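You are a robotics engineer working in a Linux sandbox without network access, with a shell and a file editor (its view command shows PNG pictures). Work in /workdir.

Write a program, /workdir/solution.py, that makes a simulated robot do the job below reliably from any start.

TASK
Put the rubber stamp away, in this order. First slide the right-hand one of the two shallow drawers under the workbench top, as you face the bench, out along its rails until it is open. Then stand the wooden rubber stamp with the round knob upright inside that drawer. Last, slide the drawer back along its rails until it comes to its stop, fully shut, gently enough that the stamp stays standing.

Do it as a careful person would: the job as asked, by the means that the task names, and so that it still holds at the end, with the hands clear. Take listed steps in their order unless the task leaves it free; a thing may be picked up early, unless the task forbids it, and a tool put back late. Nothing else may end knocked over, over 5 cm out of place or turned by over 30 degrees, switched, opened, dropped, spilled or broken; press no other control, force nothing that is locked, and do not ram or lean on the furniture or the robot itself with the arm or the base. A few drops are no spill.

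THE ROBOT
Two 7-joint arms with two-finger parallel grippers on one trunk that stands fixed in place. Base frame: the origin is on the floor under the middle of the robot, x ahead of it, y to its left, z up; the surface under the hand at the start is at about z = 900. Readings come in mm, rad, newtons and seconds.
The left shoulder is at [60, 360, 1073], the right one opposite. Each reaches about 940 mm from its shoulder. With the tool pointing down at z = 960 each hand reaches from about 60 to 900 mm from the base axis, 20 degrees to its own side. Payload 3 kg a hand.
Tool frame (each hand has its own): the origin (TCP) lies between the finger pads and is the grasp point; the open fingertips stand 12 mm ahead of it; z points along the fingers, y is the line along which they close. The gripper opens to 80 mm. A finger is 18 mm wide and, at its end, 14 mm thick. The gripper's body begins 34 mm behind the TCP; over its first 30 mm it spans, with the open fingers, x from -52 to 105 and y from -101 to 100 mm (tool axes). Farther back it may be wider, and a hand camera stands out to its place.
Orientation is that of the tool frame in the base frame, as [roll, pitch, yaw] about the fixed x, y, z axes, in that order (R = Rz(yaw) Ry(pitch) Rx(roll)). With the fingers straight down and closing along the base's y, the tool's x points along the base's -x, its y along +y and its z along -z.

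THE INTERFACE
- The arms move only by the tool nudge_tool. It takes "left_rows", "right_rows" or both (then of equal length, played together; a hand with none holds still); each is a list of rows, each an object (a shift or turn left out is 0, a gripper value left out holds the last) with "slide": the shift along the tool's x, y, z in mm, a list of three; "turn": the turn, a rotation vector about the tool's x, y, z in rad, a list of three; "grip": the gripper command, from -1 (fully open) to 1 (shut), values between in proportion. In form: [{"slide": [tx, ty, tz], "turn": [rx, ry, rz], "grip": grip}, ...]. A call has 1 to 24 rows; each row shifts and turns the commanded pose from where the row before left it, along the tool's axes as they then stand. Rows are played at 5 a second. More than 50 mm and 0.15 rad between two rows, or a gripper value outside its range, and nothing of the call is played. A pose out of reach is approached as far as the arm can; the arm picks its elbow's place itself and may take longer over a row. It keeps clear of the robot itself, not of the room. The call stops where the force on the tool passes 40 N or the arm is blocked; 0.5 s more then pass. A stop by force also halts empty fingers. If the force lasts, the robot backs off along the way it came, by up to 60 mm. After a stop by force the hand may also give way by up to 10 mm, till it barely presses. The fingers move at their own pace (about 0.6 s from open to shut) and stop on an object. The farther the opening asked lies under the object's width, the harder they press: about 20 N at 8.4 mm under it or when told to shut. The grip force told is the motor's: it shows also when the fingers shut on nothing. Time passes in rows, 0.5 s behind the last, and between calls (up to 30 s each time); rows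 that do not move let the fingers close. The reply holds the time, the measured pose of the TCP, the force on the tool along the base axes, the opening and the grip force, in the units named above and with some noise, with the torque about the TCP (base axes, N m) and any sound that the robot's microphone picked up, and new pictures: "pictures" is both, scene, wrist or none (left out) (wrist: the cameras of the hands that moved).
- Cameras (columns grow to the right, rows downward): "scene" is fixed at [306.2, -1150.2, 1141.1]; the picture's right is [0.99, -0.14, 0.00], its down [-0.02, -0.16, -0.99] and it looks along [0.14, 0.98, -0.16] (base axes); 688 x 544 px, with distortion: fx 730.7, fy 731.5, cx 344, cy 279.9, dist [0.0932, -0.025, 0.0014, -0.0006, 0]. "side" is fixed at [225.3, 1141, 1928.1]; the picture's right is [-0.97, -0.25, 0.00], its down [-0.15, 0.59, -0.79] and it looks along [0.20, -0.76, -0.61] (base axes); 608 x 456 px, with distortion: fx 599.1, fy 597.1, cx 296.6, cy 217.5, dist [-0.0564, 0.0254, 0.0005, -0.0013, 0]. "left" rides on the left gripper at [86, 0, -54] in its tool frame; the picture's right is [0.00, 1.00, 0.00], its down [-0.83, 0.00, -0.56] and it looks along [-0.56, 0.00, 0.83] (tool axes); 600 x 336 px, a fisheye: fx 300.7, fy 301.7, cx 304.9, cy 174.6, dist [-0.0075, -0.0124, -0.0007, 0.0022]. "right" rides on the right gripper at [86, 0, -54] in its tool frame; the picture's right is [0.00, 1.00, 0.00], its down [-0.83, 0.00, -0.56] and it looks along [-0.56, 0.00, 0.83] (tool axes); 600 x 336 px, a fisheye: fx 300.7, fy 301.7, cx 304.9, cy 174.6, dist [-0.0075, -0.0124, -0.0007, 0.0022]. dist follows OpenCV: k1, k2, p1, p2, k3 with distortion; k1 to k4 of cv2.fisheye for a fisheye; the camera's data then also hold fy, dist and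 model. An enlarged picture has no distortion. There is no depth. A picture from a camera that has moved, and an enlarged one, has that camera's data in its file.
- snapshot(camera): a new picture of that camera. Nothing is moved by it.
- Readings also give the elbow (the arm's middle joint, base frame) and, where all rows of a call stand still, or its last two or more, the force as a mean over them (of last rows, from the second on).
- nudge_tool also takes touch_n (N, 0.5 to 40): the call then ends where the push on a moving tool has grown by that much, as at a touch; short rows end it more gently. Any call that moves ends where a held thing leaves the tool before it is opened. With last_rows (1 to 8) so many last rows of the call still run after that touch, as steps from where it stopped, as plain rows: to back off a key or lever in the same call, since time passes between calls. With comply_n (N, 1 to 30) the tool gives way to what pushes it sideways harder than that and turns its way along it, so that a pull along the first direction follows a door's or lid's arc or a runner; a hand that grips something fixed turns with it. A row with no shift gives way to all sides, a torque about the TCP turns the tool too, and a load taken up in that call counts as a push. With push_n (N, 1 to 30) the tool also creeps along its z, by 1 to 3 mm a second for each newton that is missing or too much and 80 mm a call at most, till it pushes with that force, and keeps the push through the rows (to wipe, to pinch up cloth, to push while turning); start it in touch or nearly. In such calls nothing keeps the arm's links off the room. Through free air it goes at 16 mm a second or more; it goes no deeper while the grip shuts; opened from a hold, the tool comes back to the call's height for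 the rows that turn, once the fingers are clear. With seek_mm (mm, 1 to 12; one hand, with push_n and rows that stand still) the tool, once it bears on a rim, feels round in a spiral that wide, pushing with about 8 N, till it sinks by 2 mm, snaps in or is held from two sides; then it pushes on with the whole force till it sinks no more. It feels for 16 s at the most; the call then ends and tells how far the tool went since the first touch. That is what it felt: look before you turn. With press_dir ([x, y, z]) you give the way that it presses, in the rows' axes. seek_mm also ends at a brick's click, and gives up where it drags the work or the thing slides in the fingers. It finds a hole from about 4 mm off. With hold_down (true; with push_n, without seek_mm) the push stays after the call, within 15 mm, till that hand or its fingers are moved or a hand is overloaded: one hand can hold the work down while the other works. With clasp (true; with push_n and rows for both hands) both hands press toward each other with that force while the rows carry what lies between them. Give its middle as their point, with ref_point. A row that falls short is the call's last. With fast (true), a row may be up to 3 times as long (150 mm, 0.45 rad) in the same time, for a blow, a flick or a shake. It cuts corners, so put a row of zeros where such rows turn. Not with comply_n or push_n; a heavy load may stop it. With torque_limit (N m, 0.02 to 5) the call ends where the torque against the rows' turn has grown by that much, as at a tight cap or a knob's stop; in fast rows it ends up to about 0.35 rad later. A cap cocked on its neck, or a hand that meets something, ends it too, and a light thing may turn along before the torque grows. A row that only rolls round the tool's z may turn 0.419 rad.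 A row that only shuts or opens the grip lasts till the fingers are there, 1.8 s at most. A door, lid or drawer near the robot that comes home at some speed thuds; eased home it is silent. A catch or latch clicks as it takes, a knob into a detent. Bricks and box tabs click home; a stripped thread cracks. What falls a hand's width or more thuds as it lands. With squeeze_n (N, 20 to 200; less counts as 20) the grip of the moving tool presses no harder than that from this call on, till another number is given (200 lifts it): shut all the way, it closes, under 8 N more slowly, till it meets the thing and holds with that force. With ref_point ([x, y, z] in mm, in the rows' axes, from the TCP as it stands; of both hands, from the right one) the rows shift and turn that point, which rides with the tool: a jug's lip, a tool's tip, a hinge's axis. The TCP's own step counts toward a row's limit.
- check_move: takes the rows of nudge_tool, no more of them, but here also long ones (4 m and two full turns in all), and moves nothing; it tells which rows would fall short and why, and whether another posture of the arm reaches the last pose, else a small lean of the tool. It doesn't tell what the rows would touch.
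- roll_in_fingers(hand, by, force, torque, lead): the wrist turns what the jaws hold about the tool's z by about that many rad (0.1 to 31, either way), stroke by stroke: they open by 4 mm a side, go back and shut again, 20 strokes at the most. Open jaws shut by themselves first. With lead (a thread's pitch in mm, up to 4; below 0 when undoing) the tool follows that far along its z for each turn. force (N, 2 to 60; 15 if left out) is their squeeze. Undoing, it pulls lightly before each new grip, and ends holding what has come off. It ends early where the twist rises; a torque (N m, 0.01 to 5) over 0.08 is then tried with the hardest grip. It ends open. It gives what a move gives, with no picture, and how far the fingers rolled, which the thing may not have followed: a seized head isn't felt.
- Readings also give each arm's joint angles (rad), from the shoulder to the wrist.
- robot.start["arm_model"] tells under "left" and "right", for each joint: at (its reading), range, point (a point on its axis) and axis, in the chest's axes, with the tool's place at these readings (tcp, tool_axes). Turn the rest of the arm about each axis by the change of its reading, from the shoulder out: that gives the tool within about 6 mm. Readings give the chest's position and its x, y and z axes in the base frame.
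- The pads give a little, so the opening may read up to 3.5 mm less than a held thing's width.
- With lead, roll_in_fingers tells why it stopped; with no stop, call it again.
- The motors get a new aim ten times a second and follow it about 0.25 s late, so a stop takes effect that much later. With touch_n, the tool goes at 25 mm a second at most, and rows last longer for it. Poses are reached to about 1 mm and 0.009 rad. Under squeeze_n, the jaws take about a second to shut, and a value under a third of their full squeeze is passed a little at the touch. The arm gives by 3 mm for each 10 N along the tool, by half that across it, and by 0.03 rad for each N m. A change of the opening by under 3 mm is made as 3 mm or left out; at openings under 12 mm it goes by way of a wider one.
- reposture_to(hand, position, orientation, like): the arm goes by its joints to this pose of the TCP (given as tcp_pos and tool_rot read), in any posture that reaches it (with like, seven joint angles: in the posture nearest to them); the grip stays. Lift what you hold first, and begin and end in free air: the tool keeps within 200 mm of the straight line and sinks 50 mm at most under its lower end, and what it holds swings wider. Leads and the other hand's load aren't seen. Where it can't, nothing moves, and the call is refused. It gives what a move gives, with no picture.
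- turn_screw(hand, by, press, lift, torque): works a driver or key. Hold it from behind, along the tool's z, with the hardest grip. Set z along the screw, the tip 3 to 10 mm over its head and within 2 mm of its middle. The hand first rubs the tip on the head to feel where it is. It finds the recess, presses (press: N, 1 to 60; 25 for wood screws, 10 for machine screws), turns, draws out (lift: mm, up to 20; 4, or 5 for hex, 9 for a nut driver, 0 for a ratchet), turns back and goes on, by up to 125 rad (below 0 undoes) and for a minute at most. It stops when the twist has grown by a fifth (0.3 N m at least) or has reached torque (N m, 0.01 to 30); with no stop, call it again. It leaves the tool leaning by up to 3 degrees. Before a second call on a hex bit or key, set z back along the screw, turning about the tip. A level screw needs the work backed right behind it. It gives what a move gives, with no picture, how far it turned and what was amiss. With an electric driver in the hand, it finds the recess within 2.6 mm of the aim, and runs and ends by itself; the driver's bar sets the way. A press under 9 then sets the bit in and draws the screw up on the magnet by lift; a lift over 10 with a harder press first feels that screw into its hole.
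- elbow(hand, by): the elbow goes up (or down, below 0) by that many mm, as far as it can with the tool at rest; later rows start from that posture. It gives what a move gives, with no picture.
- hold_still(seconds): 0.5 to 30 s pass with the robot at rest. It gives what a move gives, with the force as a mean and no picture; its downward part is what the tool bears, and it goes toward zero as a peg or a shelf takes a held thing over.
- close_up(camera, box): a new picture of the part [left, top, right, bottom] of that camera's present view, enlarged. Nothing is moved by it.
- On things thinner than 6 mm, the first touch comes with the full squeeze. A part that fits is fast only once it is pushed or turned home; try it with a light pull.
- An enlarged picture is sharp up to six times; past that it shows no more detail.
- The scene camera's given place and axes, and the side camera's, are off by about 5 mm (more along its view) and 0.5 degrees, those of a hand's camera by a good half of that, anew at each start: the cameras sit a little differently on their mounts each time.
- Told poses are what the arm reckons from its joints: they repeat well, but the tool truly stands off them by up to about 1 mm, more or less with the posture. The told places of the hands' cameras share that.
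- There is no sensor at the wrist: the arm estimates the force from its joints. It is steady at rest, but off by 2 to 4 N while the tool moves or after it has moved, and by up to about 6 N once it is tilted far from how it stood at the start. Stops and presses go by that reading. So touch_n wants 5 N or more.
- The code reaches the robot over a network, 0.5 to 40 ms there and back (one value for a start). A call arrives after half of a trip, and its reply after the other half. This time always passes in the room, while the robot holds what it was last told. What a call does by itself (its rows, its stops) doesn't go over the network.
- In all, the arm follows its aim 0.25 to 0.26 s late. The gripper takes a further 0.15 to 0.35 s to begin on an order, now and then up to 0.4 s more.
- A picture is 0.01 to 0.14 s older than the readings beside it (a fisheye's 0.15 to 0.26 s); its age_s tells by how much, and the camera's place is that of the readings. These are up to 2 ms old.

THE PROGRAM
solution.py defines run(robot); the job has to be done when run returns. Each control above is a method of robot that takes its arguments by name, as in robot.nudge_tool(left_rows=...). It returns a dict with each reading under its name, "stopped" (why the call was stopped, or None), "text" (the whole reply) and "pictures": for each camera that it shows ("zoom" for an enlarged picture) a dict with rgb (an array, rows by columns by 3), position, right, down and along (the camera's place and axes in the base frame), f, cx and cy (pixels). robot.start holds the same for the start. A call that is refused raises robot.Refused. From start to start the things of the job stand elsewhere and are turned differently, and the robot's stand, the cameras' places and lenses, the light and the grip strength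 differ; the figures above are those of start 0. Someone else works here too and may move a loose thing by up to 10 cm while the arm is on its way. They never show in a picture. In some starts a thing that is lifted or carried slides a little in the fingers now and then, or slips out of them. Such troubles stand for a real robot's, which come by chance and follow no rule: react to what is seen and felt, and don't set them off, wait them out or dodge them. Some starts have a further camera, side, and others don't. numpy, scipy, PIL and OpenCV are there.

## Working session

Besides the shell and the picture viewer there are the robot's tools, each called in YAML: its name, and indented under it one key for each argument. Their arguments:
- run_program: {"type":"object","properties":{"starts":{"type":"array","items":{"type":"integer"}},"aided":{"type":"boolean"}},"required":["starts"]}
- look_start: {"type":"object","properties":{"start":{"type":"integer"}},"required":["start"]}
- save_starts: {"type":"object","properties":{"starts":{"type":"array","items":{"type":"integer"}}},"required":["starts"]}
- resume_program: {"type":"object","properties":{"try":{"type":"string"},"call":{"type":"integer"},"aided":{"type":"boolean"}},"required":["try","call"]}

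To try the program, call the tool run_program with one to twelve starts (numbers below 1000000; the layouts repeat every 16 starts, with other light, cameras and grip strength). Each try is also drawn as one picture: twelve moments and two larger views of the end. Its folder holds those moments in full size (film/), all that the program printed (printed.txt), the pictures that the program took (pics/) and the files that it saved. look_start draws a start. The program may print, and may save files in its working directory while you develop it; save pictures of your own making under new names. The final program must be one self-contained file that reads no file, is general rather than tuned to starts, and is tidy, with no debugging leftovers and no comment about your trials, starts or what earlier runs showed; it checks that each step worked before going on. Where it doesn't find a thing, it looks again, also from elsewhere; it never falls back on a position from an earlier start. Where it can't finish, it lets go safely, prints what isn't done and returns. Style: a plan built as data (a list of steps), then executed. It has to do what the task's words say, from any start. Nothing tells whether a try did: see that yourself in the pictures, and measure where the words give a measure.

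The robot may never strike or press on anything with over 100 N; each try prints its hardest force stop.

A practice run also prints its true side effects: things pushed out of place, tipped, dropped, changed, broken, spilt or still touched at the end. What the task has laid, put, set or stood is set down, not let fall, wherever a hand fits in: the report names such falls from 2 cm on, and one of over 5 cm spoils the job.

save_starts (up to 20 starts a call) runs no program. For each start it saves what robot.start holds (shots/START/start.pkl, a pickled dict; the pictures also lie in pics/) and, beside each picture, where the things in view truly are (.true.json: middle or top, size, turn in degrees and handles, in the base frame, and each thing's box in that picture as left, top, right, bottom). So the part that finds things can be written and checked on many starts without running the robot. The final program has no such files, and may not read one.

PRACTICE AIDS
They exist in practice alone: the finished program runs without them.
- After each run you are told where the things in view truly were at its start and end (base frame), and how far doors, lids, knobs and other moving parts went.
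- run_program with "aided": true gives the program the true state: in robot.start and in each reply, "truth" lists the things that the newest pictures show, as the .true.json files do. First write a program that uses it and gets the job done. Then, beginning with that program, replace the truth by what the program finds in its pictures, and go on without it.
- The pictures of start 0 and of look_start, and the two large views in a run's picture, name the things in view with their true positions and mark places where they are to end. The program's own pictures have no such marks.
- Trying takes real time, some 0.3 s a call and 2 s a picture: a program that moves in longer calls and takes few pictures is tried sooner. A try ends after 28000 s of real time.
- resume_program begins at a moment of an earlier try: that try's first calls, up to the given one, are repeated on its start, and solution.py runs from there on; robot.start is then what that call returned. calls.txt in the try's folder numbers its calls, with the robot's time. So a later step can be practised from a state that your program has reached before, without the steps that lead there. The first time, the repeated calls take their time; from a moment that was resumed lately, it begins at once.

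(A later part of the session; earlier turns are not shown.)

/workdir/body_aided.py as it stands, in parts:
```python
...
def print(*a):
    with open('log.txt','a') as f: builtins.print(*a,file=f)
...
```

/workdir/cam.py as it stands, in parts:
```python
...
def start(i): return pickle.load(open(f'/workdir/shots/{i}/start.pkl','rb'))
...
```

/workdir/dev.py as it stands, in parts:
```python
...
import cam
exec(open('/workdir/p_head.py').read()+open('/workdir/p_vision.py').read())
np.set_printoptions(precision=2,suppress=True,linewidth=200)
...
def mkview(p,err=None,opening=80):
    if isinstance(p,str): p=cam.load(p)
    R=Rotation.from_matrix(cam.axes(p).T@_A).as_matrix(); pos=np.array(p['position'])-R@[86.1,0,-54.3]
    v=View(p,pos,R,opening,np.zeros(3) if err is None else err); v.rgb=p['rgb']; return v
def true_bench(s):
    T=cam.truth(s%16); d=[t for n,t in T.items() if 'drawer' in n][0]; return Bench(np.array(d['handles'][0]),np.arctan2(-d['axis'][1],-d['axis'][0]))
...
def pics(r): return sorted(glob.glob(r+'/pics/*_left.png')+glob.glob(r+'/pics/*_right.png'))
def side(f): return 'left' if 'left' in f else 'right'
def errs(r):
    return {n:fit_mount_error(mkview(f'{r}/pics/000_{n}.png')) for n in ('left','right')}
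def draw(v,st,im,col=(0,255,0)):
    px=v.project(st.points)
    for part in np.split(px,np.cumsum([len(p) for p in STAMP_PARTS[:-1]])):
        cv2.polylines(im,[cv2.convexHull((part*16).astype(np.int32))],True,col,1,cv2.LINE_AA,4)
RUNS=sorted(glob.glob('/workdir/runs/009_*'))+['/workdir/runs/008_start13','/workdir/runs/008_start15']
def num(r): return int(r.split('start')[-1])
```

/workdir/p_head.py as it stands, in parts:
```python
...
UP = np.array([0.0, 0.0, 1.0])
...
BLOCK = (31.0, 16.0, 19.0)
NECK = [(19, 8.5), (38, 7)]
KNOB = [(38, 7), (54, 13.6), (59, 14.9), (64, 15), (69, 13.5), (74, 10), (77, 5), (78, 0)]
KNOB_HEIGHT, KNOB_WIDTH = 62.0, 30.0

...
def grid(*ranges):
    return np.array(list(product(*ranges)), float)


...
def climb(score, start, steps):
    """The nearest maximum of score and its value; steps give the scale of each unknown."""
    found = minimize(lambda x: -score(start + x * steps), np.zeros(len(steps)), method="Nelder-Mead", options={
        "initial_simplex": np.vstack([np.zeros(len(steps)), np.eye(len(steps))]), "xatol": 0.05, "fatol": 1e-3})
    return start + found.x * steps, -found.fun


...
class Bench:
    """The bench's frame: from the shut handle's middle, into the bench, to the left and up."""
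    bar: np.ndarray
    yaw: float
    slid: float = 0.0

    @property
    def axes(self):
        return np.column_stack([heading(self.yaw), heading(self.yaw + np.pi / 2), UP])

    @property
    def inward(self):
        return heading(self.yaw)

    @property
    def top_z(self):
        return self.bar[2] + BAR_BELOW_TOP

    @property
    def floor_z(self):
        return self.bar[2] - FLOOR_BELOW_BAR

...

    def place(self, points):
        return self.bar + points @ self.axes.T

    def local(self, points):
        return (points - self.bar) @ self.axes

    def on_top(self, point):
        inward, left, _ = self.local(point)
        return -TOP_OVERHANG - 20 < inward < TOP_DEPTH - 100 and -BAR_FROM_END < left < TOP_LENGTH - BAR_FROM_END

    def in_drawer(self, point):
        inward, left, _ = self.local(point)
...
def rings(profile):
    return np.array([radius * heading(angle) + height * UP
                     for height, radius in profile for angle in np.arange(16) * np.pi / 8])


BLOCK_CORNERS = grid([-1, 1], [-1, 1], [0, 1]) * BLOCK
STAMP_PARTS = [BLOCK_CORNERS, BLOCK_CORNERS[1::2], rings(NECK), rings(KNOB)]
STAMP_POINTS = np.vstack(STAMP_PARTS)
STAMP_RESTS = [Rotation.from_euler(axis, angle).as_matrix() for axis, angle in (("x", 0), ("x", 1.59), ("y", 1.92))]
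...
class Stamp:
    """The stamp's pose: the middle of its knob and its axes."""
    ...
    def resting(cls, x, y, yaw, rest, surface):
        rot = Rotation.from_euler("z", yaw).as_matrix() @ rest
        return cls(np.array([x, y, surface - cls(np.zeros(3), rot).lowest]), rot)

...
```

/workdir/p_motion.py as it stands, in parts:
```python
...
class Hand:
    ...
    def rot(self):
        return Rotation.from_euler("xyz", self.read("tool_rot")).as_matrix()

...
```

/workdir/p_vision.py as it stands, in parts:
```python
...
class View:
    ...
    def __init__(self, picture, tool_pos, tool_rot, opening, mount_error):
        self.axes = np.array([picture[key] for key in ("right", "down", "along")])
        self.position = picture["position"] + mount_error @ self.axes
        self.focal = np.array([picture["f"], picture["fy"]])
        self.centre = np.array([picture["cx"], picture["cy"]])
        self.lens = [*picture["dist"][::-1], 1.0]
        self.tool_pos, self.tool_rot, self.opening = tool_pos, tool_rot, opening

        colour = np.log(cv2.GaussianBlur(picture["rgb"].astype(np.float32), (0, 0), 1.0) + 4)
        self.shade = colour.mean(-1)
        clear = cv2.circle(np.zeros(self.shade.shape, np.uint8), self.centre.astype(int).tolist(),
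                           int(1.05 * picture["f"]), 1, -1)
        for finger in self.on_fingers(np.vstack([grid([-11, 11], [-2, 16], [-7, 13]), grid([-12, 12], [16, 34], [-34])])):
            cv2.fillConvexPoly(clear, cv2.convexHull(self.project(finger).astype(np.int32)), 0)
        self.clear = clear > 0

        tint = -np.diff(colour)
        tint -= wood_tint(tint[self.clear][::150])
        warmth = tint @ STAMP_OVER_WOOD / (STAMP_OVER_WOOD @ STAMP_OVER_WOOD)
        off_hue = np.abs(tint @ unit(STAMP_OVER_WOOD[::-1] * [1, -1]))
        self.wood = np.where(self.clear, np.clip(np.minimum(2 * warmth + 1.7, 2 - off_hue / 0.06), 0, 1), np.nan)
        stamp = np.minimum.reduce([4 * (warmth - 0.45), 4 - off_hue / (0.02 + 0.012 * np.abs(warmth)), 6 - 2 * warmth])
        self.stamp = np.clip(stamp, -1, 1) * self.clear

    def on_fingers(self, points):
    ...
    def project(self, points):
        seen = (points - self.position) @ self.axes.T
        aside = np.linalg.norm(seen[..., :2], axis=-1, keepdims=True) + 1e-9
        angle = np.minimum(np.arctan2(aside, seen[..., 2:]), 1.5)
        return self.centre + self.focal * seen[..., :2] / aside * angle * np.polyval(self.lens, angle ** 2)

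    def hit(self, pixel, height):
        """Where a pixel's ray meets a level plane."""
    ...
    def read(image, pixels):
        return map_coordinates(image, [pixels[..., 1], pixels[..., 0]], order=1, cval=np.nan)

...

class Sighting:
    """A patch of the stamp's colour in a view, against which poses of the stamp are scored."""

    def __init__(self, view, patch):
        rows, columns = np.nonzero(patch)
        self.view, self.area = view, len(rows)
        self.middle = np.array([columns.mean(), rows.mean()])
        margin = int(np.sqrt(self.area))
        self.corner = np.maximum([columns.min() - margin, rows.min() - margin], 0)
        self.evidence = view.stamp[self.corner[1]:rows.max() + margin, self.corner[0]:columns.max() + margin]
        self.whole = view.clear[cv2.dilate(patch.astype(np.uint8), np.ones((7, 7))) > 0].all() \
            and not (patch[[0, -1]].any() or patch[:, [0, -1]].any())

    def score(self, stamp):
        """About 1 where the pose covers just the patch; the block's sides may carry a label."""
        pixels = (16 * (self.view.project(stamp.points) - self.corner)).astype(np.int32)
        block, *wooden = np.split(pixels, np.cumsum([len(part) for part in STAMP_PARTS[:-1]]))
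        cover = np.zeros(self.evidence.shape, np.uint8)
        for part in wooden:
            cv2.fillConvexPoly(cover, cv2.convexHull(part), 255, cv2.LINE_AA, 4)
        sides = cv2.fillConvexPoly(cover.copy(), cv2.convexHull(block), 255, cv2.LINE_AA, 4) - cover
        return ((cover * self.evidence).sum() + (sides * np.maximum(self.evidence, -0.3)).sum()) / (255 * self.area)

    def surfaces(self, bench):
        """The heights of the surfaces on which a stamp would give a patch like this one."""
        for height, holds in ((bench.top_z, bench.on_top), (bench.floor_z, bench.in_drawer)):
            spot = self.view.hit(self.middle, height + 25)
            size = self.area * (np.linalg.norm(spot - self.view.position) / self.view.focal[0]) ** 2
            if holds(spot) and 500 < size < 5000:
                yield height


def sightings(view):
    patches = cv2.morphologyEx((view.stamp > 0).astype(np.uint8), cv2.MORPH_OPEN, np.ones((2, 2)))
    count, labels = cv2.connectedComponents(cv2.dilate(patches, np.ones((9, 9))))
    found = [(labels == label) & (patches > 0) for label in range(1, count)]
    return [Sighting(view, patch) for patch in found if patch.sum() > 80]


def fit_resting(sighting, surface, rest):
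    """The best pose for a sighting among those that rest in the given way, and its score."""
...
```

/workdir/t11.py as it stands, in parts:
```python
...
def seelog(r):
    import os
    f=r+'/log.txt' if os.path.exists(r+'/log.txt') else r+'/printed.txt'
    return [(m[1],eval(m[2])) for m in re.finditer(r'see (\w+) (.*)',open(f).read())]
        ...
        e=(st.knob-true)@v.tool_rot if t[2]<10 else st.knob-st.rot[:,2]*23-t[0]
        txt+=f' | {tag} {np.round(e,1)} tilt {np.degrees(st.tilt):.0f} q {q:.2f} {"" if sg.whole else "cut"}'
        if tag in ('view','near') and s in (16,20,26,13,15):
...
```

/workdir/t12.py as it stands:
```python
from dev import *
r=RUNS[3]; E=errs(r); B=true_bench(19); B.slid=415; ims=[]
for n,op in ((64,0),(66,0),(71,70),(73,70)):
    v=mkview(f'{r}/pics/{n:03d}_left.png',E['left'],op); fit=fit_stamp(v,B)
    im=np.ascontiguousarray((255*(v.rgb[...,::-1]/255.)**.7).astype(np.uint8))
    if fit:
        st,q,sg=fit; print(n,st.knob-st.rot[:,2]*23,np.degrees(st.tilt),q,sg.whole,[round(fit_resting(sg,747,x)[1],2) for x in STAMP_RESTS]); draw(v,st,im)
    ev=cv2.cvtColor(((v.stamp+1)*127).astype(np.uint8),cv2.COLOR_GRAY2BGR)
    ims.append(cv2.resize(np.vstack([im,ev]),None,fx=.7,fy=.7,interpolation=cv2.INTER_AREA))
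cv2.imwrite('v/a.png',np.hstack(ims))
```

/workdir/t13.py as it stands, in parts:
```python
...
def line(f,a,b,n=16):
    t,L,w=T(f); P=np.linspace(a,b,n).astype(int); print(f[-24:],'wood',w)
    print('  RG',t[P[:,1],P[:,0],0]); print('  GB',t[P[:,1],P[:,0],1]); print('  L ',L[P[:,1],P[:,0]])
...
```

```bash
cd /workdir && python - <<'E'
s=open('p_vision.py').read()
s=s.replace('''        stamp = np.minimum.reduce([4 * (warmth - 0.45), 4 - off_hue / (0.02 + 0.012 * np.abs(warmth)), 6 - 2 * warmth])
        self.stamp = np.clip(stamp, -1, 1) * self.clear
''','''        handle = np.minimum.reduce([4 * (warmth - 0.45), 4 - off_hue / (0.02 + 0.012 * np.abs(warmth)), 6 - 2 * warmth])
        rubber = 20 * np.minimum.reduce([tint[..., 0] - 0.22, 0.95 - tint[..., 0], 0.25 - np.abs(tint[..., 1] + 0.05)])
        self.stamp = np.clip(np.maximum(handle, rubber), -1, 1) * self.clear
''')
old=s[s.index("class Sighting"):]
new='''class Sighting:
    """A patch of the stamp's colours in a view, taken to lie on a surface at the given height."""

    def __init__(self, view, patch, surface):
        pixels = cv2.findNonZero(patch)[:, 0]
        hull = cv2.moments(cv2.convexHull(pixels))
        self.view, self.surface, self.area = view, surface, len(pixels)
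        self.middle = np.array([hull["m10"], hull["m01"]]) / max(hull["m00"], 1)
        self.spot = view.hit(self.middle, surface + 25)
        self.size = hull["m00"] * (np.linalg.norm(self.spot - view.position) / view.focal[0]) ** 2
        margin = int(np.sqrt(hull["m00"]))
        self.corner, end = np.maximum(pixels.min(0) - margin, 0), pixels.max(0) + margin
        self.evidence = view.stamp[self.corner[1]:end[1], self.corner[0]:end[0]]
        self.whole = view.clear[cv2.dilate(patch, np.ones((5, 5))) > 0].all() and not patch[[0, -1]].any()

    def score(self, stamp):
        """About 1 where the pose covers just the patch; the block's long side may carry a label."""
        pixels = (16 * (self.view.project(stamp.points) - self.corner)).astype(np.int32)
        block, neck, knob = np.split(pixels, np.cumsum([len(part) for part in STAMP_PARTS[:-1]]))
        facing = (self.view.position - stamp.knob) @ stamp.rot[:, 1]
        cover, label = np.zeros((2, *self.evidence.shape), np.uint8)
        for part in (block, neck, knob):
            cv2.fillConvexPoly(cover, cv2.convexHull(part), 255, cv2.LINE_AA, 4)
        if abs(facing) > BLOCK[1]:
            cv2.fillConvexPoly(label, cv2.convexHull(block[BLOCK_CORNERS[:, 1] * facing > 0]), 255, cv2.LINE_AA, 4)
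        return ((cover * self.evidence).sum() - 0.8 * (label * np.minimum(self.evidence, 0)).sum()) / (255 * self.area)

    def fit(self, rest):
        """The best pose among those that rest in the given way, and its score."""
        def score(place):
            return self.score(Stamp.resting(*place, rest, self.surface))

        def centred(yaw):
            stamp = Stamp.resting(0, 0, yaw, rest, self.surface)
            middle = stamp.knob - 30 * stamp.rot[:, 2]
            return np.append((self.view.hit(self.middle, middle[2]) - middle)[:2], yaw)

        starts = sorted(map(centred, np.arange(12) * np.pi / 6), key=score)[-3:]
        place, quality = max((climb(score, start, np.array([4, 4, 0.2])) for start in starts), key=lambda fit: fit[1])
        return Stamp.resting(*place, rest, self.surface), quality


def sightings(view, bench):
    """The patches in a view that could be the stamp, on the top or in the drawer."""
    coloured = cv2.morphologyEx((view.stamp > 0).astype(np.uint8), cv2.MORPH_OPEN, np.ones((3, 3)))
    for surface, holds in ((bench.top_z, bench.on_top), (bench.floor_z, bench.in_drawer)):
        if view.position[2] < surface + 50:
            continue
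        gap = int(12 * view.focal[0] / max(view.position[2] - surface, 120)) | 1
        count, labels = cv2.connectedComponents(cv2.dilate(coloured, cv2.getStructuringElement(cv2.MORPH_ELLIPSE, (gap, gap))))
        for patch in (coloured * (labels == label) for label in range(1, count)):
            if patch.sum() > 80:
                sighting = Sighting(view, patch, surface)
                if holds(sighting.spot) and 700 < sighting.size < 7000:
                    yield sighting


def fit_stamp(view, bench):
    """The stamp in a view, on the top or in the drawer, with its sighting; None if it is not there."""
    fits = [(*sighting.fit(rest), sighting) for sighting in sightings(view, bench) for rest in STAMP_RESTS]
    return max(fits, key=lambda fit: fit[1], default=None)
'''
open('p_vision.py','w').write(s.replace(old,new))
s=open('p_head.py').read()
s=s.replace("STAMP_PARTS = [BLOCK_CORNERS, BLOCK_CORNERS[1::2], rings(NECK), rings(KNOB)]","STAMP_PARTS = [BLOCK_CORNERS, rings(NECK), rings(KNOB)]")
open('p_head.py','w').write(s)
E
sed -i 's/round(fit_resting(sg,747,x)\[1\],2)/float(round(sg.fit(x)[1],2))/' t12.py; python t12.py; sed -i 's/q {q:.2f} /q {q:.2f} alt {sorted(sg.fit(x)[1] for x in STAMP_RESTS)[1]:.2f} /' t11.py; python t11.py
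```

```text
64 [625.43  75.07 762.61] 91.1002894258009 0.5938644443246215 True [0.39, 0.59, 0.49]
66 [625.21  70.33 762.61] 91.1002894258009 0.8682591000374738 False [0.16, 0.87, 0.32]
71 [621.22  70.04 762.61] 91.1002894258009 0.7579980124473751 True [0.32, 0.76, 0.33]
73 [618.73  69.95 762.61] 91.1002894258009 0.6009717939545492 True [0.13, 0.6, 0.14]
16 | survey [-6.3 -0.5 -0. ] tilt 0 q 0.70 alt 0.62 cut | view [ 1.5  0.  -0.7] tilt 0 q 0.84 alt 0.63  | near [-0.9 -0.9  0.4] tilt 0 q 0.86 alt 0.65  | placed [ 1.7 -0.  -0.8] tilt 0 q 0.80 alt 0.67 
17 | survey [6.6 0.  0. ] tilt 0 q 0.78 alt 0.56  | view [ 1.  -0.4 -0.2] tilt 0 q 0.89 alt 0.67  | near [ 1.9 -1.1 -0.3] tilt 0 q 0.88 alt 0.71  | placed [ 0.6  0.5 -0.1] tilt 0 q 0.86 alt 0.65 
18 | survey [ 4.  -1.1 -0. ] tilt 0 q 0.83 alt 0.67  | view [ 1.9 -1.3 -0.1] tilt 0 q 0.89 alt 0.71  | near [ 2.7 -1.1 -0.2] tilt 0 q 0.89 alt 0.76  | placed [ 2.8  0.9 -0.2] tilt 0 q 0.86 alt 0.68 
19 | survey [ 0.3  1.  -0. ] tilt 0 q 0.82 alt 0.76  | view [-3.6 -2.3  0. ] tilt 0 q 0.88 alt 0.66  | near [-0.3 -1.8  0. ] tilt 0 q 0.88 alt 0.71  | placed [ 1.2 -4.  -0.4] tilt 91 q 0.76 alt 0.33 
20 | survey none | view [-5.3 -1.6  2.6] tilt 0 q 0.84 alt 0.77  | near [-0.5 -1.7  0.3] tilt 0 q 0.83 alt 0.79  | placed [-1.9 -1.   1. ] tilt 0 q 0.80 alt 0.68 
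23 | survey [-0.6 -0.9  0. ] tilt 0 q 0.86 alt 0.84 cut | view [ 0. -0. -0.] tilt 0 q 0.87 alt 0.71  | near [ 1.3 -1.  -0.3] tilt 0 q 0.86 alt 0.64  | placed [ 0.9  0.6 -0.2] tilt 0 q 0.83 alt 0.66 
25 | survey [-5.2 -0.9  0. ] tilt 0 q 0.83 alt 0.81 cut | view [ 0.8  0.3 -0.5] tilt 0 q 0.82 alt 0.79  | near none | placed [-0.9 -1.   0.5] tilt 0 q 0.82 alt 0.75 cut
26 | survey [-0.  -2.1 -0. ] tilt 0 q 0.86 alt 0.69  | view [ 1.3 -0.2 -0.4] tilt 0 q 0.92 alt 0.79  | near [ 3.3 -1.3 -1. ] tilt 0 q 0.92 alt 0.69  | placed [ 1.6 -0.6 -0.5] tilt 0 q 0.85 alt 0.77 
13 | survey none | view [ 1.   0.6 -0.8] tilt 0 q 0.85 alt 0.61  | near [-0.8  0.2  0.7] tilt 0 q 0.84 alt 0.56  | placed [-2.8 -0.3  2.4] tilt 0 q 0.80 alt 0.57 cut
15 | survey none | view [-0.7 -0.  -0.2] tilt 0 q 0.83 alt 0.50  | near [-0.9  0.  -0.2] tilt 0 q 0.88 alt 0.68  | placed [-0.8  0.2 -0.2] tilt 0 q 0.84 alt 0.54 
```

```bash
cd /workdir && cat > t14.py <<'E'
from dev import *
import dev
exec(open('t11.py').read().split('ims=[]')[0].split('import time,sys')[1])
ims=[]; S=[]
for r in RUNS:
    s=num(r); E=errs(r); fs=pics(r)[7:]; B=true_bench(s); B.slid=238 if s==15 else 415
    for f,(tag,t) in zip(fs,seelog(r)):
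        if tag not in ('view','near','placed') or not t: continue
        v=mkview(f,E[side(f)],70 if tag=='placed' else 80); fit=fit_stamp(v,B)
        if (s,tag) in ((25,'near'),(20,'near'),(25,'view')):
            im=np.ascontiguousarray((255*(v.rgb[...,::-1]/255.)**.7).astype(np.uint8))
            if fit: draw(v,fit[0],im)
            ims.append(np.vstack([im,cv2.cvtColor(((v.stamp+1)*127).astype(np.uint8),cv2.COLOR_GRAY2BGR)]))
        if fit and fit[2].whole: S.append([fit[2],fit[0]])
cv2.imwrite('v/a.png',np.hstack(ims))
def setshape(x):
    bx,by,z0,z1,r0,r1,zn,kr,kz,kh,zt=x
    C=grid([-bx,bx],[-by,by],[z0,z1]); K=[(zn,r1)]+[(kz+(kh if a>0 else zt)*np.sin(a),kr*np.cos(a)) for a in (-.5,0,.45,.9,1.3)]
    dev.BLOCK_CORNERS=C; dev.STAMP_PARTS=[C,rings([(z1,r0),(zn,r1)]),rings(K)]; dev.STAMP_POINTS=np.vstack(dev.STAMP_PARTS); return K
x=np.array([31,16,0,19,8.5,7,38,15,63,15,15.])
for it in range(3):
    setshape(x)
    for e in S:
        sg,st=e; mk=lambda z:Stamp(st.knob+[z[0],z[1],0],Rotation.from_euler('z',z[2]).as_matrix()@st.rot)
        z,q=climb(lambda z:sg.score(mk(z)),np.zeros(3),np.array([1,1,.05])); e[1]=mk(z)
    def f(x):
        setshape(x); return -np.mean([sg.score(st) for sg,st in S])
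    r=minimize(f,x,method='Powell',bounds=[(a-3.5,a+3.5) for a in x],options=dict(maxiter=2,xtol=.05)); x=r.x; print(x,r.fun)
print(np.array(setshape(x)))
E
time python t14.py
```

```text
[29.17 13.61  2.68 18.48  7.89  6.65 38.28 15.11 62.66 14.93 16.95] -0.9056500743983689
[29.33 13.5   4.66 18.04  7.82  6.73 37.59 15.21 62.69 14.66 16.06] -0.9267558050603697
[29.33 13.49  4.82 17.83  7.89  6.73 37.48 15.2  62.77 14.62 16.53] -0.92923587776696
[[37.48  6.73]
 [54.84 13.34]
 [62.77 15.2 ]
 [69.13 13.69]
 [74.22  9.45]
 [76.86  4.07]]
real	0m14.017s
user	0m14.101s
sys	0m0.124s
```

View /workdir/v/a.png

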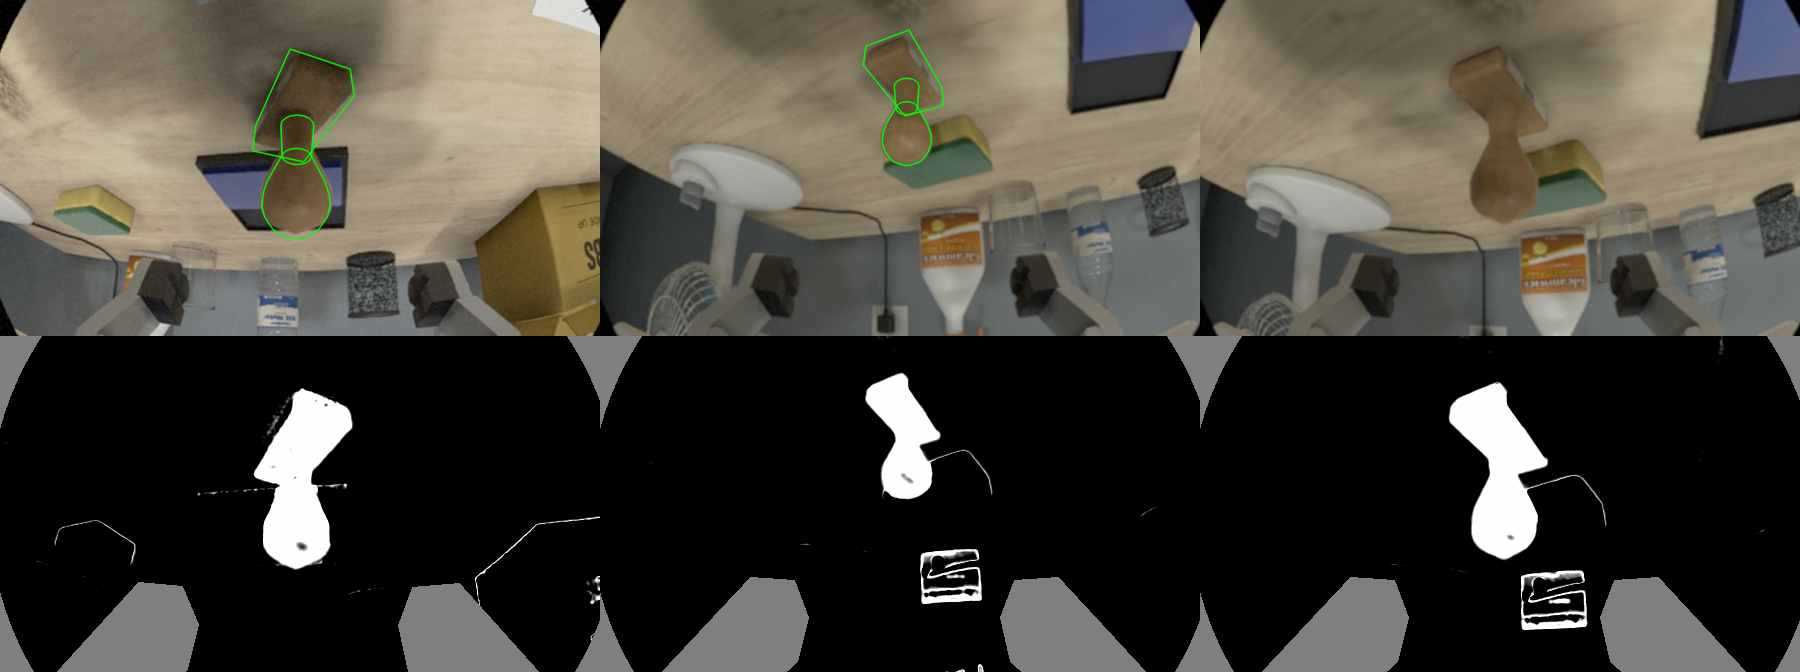

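```bash
cd /workdir && python - <<'E'
s=open('p_vision.py').read()
s=s.replace('''        self.stamp = np.clip(np.maximum(handle, rubber), -1, 1) * self.clear
''','''        gaudy = cv2.dilate((tint[..., 1] > 0.35 + 0.6 * np.clip(tint[..., 0], 0, 0.4)).astype(np.uint8), np.ones((5, 5)))
        self.stamp = np.where(gaudy, -1, np.clip(np.maximum(handle, rubber), -1, 1)) * self.clear
''')
old=s[s.index("class Sighting"):]
new='''class Sighting:
    """A patch of the stamp's colours in a view, taken to lie on a surface at the given height."""

    def __init__(self, view, middle, area, surface):
        self.view, self.middle, self.area, self.surface = view, middle, area, surface
        self.spot = view.hit(middle, surface + 25)
        scale = view.focal[0] / np.linalg.norm(self.spot - view.position)
        self.size = area / scale ** 2
        self.corner, end = np.maximum(middle - 85 * scale, 0).astype(int), (middle + 85 * scale).astype(int)
        self.evidence = view.stamp[self.corner[1]:end[1], self.corner[0]:end[0]]

    def match(self, stamp):
        """Pixels that a pose explains less those it wrongly covers, and the pixels it should explain."""
        pixels = (16 * (self.view.project(stamp.outline) - self.corner)).astype(np.int32)
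        block, neck, knob = np.split(pixels, np.cumsum([len(part) for part in STAMP_PARTS[:-1]]))
        cover, label = np.zeros((2, *self.evidence.shape), np.uint8)
        for part in (block, neck, knob):
            cv2.fillConvexPoly(cover, cv2.convexHull(part), 255, cv2.LINE_AA, 4)
        facing = (self.view.position - stamp.knob) @ stamp.rot[:, 1]
        if abs(facing) > BLOCK[1]:
            cv2.fillConvexPoly(label, cv2.convexHull(block[BLOCK_CORNERS[:, 1] * facing > 0]), 255, cv2.LINE_AA, 4)
        weight = (cover - 0.9 * label * (self.evidence < 0)) / 255
        return (weight * self.evidence).sum(), weight.sum()

    def quality(self, stamp):
        """Near 1 where the pose covers just the patch."""
        explained, expected = self.match(stamp)
        return explained / max(expected, self.area)

    def fit(self, rest):
        """The best pose among those that rest in the given way."""
        def score(place):
            return self.match(Stamp.resting(*place, rest, self.surface))[0] / self.area

        def centred(yaw, below_knob):
            stamp = Stamp.resting(0, 0, yaw, rest, self.surface)
            middle = stamp.knob - below_knob * stamp.rot[:, 2]
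            return np.append((self.view.hit(self.middle, middle[2]) - middle)[:2], yaw)

        starts = sorted((centred(*guess) for guess in grid(np.arange(12) * np.pi / 6, [8, 30, 52])), key=score)
        place, _ = max((climb(score, start, np.array([4, 4, 0.2])) for start in starts[-3:]), key=lambda fit: fit[1])
        return Stamp.resting(*place, rest, self.surface)


def sightings(view, bench):
    """The patches in a view that could be the stamp, on the top or in the drawer."""
    coloured = cv2.morphologyEx((view.stamp > 0).astype(np.uint8), cv2.MORPH_OPEN, np.ones((3, 3)))
    _, _, stats, middles = cv2.connectedComponentsWithStats(coloured)
    for middle, area in zip(middles[1:], stats[1:, cv2.CC_STAT_AREA]):
        for surface, holds in ((bench.top_z, bench.on_top), (bench.floor_z, bench.in_drawer)):
            if area > 60 and view.position[2] > surface + 50:
                sighting = Sighting(view, middle, area, surface)
                if holds(sighting.spot) and 400 < sighting.size < 5000:
                    yield sighting


def fit_stamp(view, bench):
    """The stamp in a view, on the top or in the drawer, with its sighting; None if it is not there."""
    fits = [(sighting.fit(rest), sighting) for sighting in sightings(view, bench) for rest in STAMP_RESTS]
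    fits = [(stamp, sighting.quality(stamp), sighting) for stamp, sighting in fits]
    return max(fits, key=lambda fit: fit[1], default=None)
'''
open('p_vision.py','w').write(s.replace(old,new))
s=open('p_head.py').read()
s=s.replace('''NECK = [(19, 8.5), (38, 7)]
KNOB = [(38, 7), (54, 13.6), (59, 14.9), (64, 15), (69, 13.5), (74, 10), (77, 5), (78, 0)]
KNOB_HEIGHT, KNOB_WIDTH = 62.0, 30.0''','''NECK = [(18, 8), (37.5, 6.7)]
KNOB = [(37.5, 6.7), (55, 13.3), (62.5, 15), (69, 13.6), (74, 9.5), (77, 4)]
KNOB_HEIGHT, KNOB_WIDTH = 62.0, 30.0''')
s=s.replace('''STAMP_PARTS = [BLOCK_CORNERS, rings(NECK), rings(KNOB)]
STAMP_POINTS = np.vstack(STAMP_PARTS)''','''STAMP_PARTS = [BLOCK_CORNERS * [0.95, 0.86, 0.76] + 3.5 * UP, rings(NECK), rings(KNOB)]''')
s=s.replace('''    @property
    def points(self):
        return self.knob + (STAMP_POINTS - KNOB_HEIGHT * UP) @ self.rot.T

    @property
    def lowest(self):
        return self.points[:, 2].min()
''','''    def place(self, points):
        return self.knob + (points - KNOB_HEIGHT * UP) @ self.rot.T

    @property
    def outline(self):
        return self.place(np.vstack(STAMP_PARTS))

    @property
    def lowest(self):
        return min(self.place(BLOCK_CORNERS)[:, 2].min(), self.knob[2] - KNOB_WIDTH / 2)
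''')
open('p_head.py','w').write(s)
E
sed -i 's/st.points/st.outline/' dev.py
sed -i 's/float(round(sg.fit(x)\[1\],2))/float(round(sg.quality(sg.fit(x)),2))/; s/sg.whole,//' t12.py; python t12.py; sed -i 's/sg.fit(x)\[1\] for/sg.quality(sg.fit(x)) for/; s/{"" if sg.whole else "cut"}//' t11.py; time python t11.py
```

```text
64 [621.68  73.86 762.61] 91.1002894258009 0.6671921417217874 [0.38, 0.67, 0.51]
66 [621.18  73.13 762.61] 91.1002894258009 0.8545077372736706 [0.1, 0.85, 0.3]
71 [618.01  73.12 762.61] 91.1002894258009 0.8432624553374087 [0.26, 0.84, 0.33]
73 [616.78  73.4  762.61] 91.1002894258009 0.6766946461913981 [0.16, 0.68, 0.22]
16 | survey [-0.2 -2.6 -0. ] tilt 0 q 0.76 alt 0.58  | view [ 1.5 -0.3 -0.7] tilt 0 q 0.92 alt 0.65  | near [-0.6 -1.2  0.3] tilt 0 q 0.93 alt 0.62  | placed [ 1.8 -0.  -0.8] tilt 0 q 0.87 alt 0.70 
17 | survey [ 5.3 -0.2  0. ] tilt 0 q 0.82 alt 0.63  | view [ 1.3 -0.3 -0.2] tilt 0 q 0.94 alt 0.68  | near [ 1.9 -0.6 -0.3] tilt 0 q 0.93 alt 0.69  | placed [ 0.9  0.7 -0.1] tilt 0 q 0.92 alt 0.67 
18 | survey [ 5.  -1.5 -0. ] tilt 0 q 0.88 alt 0.69  | view [ 2.4 -1.2 -0.2] tilt 0 q 0.93 alt 0.70  | near [ 2.8 -1.1 -0.2] tilt 0 q 0.93 alt 0.74  | placed [ 3.3  0.8 -0.3] tilt 0 q 0.90 alt 0.69 
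19 | survey [ 4.7  0.3 -0. ] tilt 0 q 0.89 alt 0.84  | view [-2.8 -2.4  0. ] tilt 0 q 0.95 alt 0.68  | near [ 0.2 -1.8  0. ] tilt 0 q 0.95 alt 0.69  | placed [-2.  -0.9 -0.4] tilt 91 q 0.84 alt 0.33 
20 | survey none | view [-4.2 -1.4  2.1] tilt 0 q 0.89 alt 0.78  | near [ 3.2 -1.6 -1.6] tilt 0 q 0.81 alt 0.74  | placed [ 0.5 -1.2 -0.2] tilt 0 q 0.78 alt 0.69 
23 | survey [ 1.1  0.1 -0. ] tilt 0 q 0.94 alt 0.83  | view [ 0.8 -0.2 -0.2] tilt 0 q 0.93 alt 0.71  | near [ 1.4 -1.1 -0.4] tilt 0 q 0.93 alt 0.64  | placed [ 1.   0.8 -0.3] tilt 0 q 0.90 alt 0.69 
25 | survey [ 1.3 -1.1  0. ] tilt 0 q 0.85 alt 0.74  | view [ 1.5 -0.1 -0.9] tilt 0 q 0.92 alt 0.79  | near [ 3.5 -0.6 -2.2] tilt 0 q 0.88 alt 0.76  | placed [ 0.5 -1.  -0.3] tilt 0 q 0.88 alt 0.76 
26 | survey [ 2.8 -2.   0. ] tilt 0 q 0.92 alt 0.70  | view [ 1.1 -0.3 -0.3] tilt 0 q 0.94 alt 0.77  | near [ 2.6 -1.5 -0.8] tilt 0 q 0.95 alt 0.69  | placed [ 1.9 -0.8 -0.6] tilt 0 q 0.91 alt 0.78 
13 | survey none | view [ 1.   0.4 -0.9] tilt 0 q 0.90 alt 0.59  | near [-0.3  0.1  0.2] tilt 0 q 0.77 alt 0.42  | placed [-1.5 -0.1  1.2] tilt 0 q 0.84 alt 0.57 
15 | survey none | view [-0.3 -0.5 -0.1] tilt 0 q 0.91 alt 0.55  | near [-0.1 -0.5 -0. ] tilt 0 q 0.91 alt 0.72  | placed [0.1 0.2 0. ] tilt 0 q 0.92 alt 0.57 
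real	0m17.652s
user	0m17.758s
sys	0m0.104s
```

```bash
cd /workdir && cat > t15.py <<'E'
from cam import *
from scipy.spatial.transform import Rotation as Rot
print(start(0)['arm_model']['right']['range'],start(0)['arm_model']['left']['range'])
boxes=[((-32,32),(-101,101),(-105,-34)),((32,105),(-25,25),(-80,-34)),((-52,52),(-52,52),(-270,-105))]
ims=[]
for i,c,n in ((0,'scene','right'),(3,'scene','right'),(5,'scene','left'),(12,'scene','left'),(15,'scene','right'),(8,'scene','left'),(2,'side','left'),(9,'side','left')):
    s=start(i); p=s['pictures'][c]; R=Rot.from_euler('xyz',s[n+'_tool_rot']).as_matrix(); o=np.array(s[n+'_tcp_pos'])
    uv=project(p,o+R@[0,0,-110]); S=np.linalg.norm(o-p['position'])/p['f']*1.15; M=np.array([[S,0,220-uv[0]*S],[0,S,220-uv[1]*S]])
    im=cv2.warpAffine(p['rgb'][...,::-1].copy(),M,(440,440),flags=cv2.INTER_CUBIC); im=(255*(im/255.)**0.7).astype(np.uint8)
    for b in boxes:
        P=np.array([[x,y,z] for x in b[0] for y in b[1] for z in b[2]],float); q=(project(p,o+P@R.T)*S+M[:,2]).astype(int)
        for a in range(8):
            for k in (1,2,4):
                if not a&k: cv2.line(im,tuple(map(int,q[a])),tuple(map(int,q[a|k])),(0,0,255),1)
    ims.append(im)
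cv2.imwrite('v/a.jpg',np.vstack([np.hstack(ims[:4]),np.hstack(ims[4:])]))
E
python t15.py
```

```text
[[-2.86234, 2.86234], [-1.72788, 1.72788], [-2.86234, 2.86234], [0.10472, 3.03687], [-2.86234, 2.86234], [-0.57596, 3.12414], [-3.64774, 2.07694]] [[-2.86234, 2.86234], [-1.72788, 1.72788], [-2.86234, 2.86234], [0.10472, 3.03687], [-2.86234, 2.86234], [-0.57596, 3.12414], [-3.64774, 2.07694]]
```

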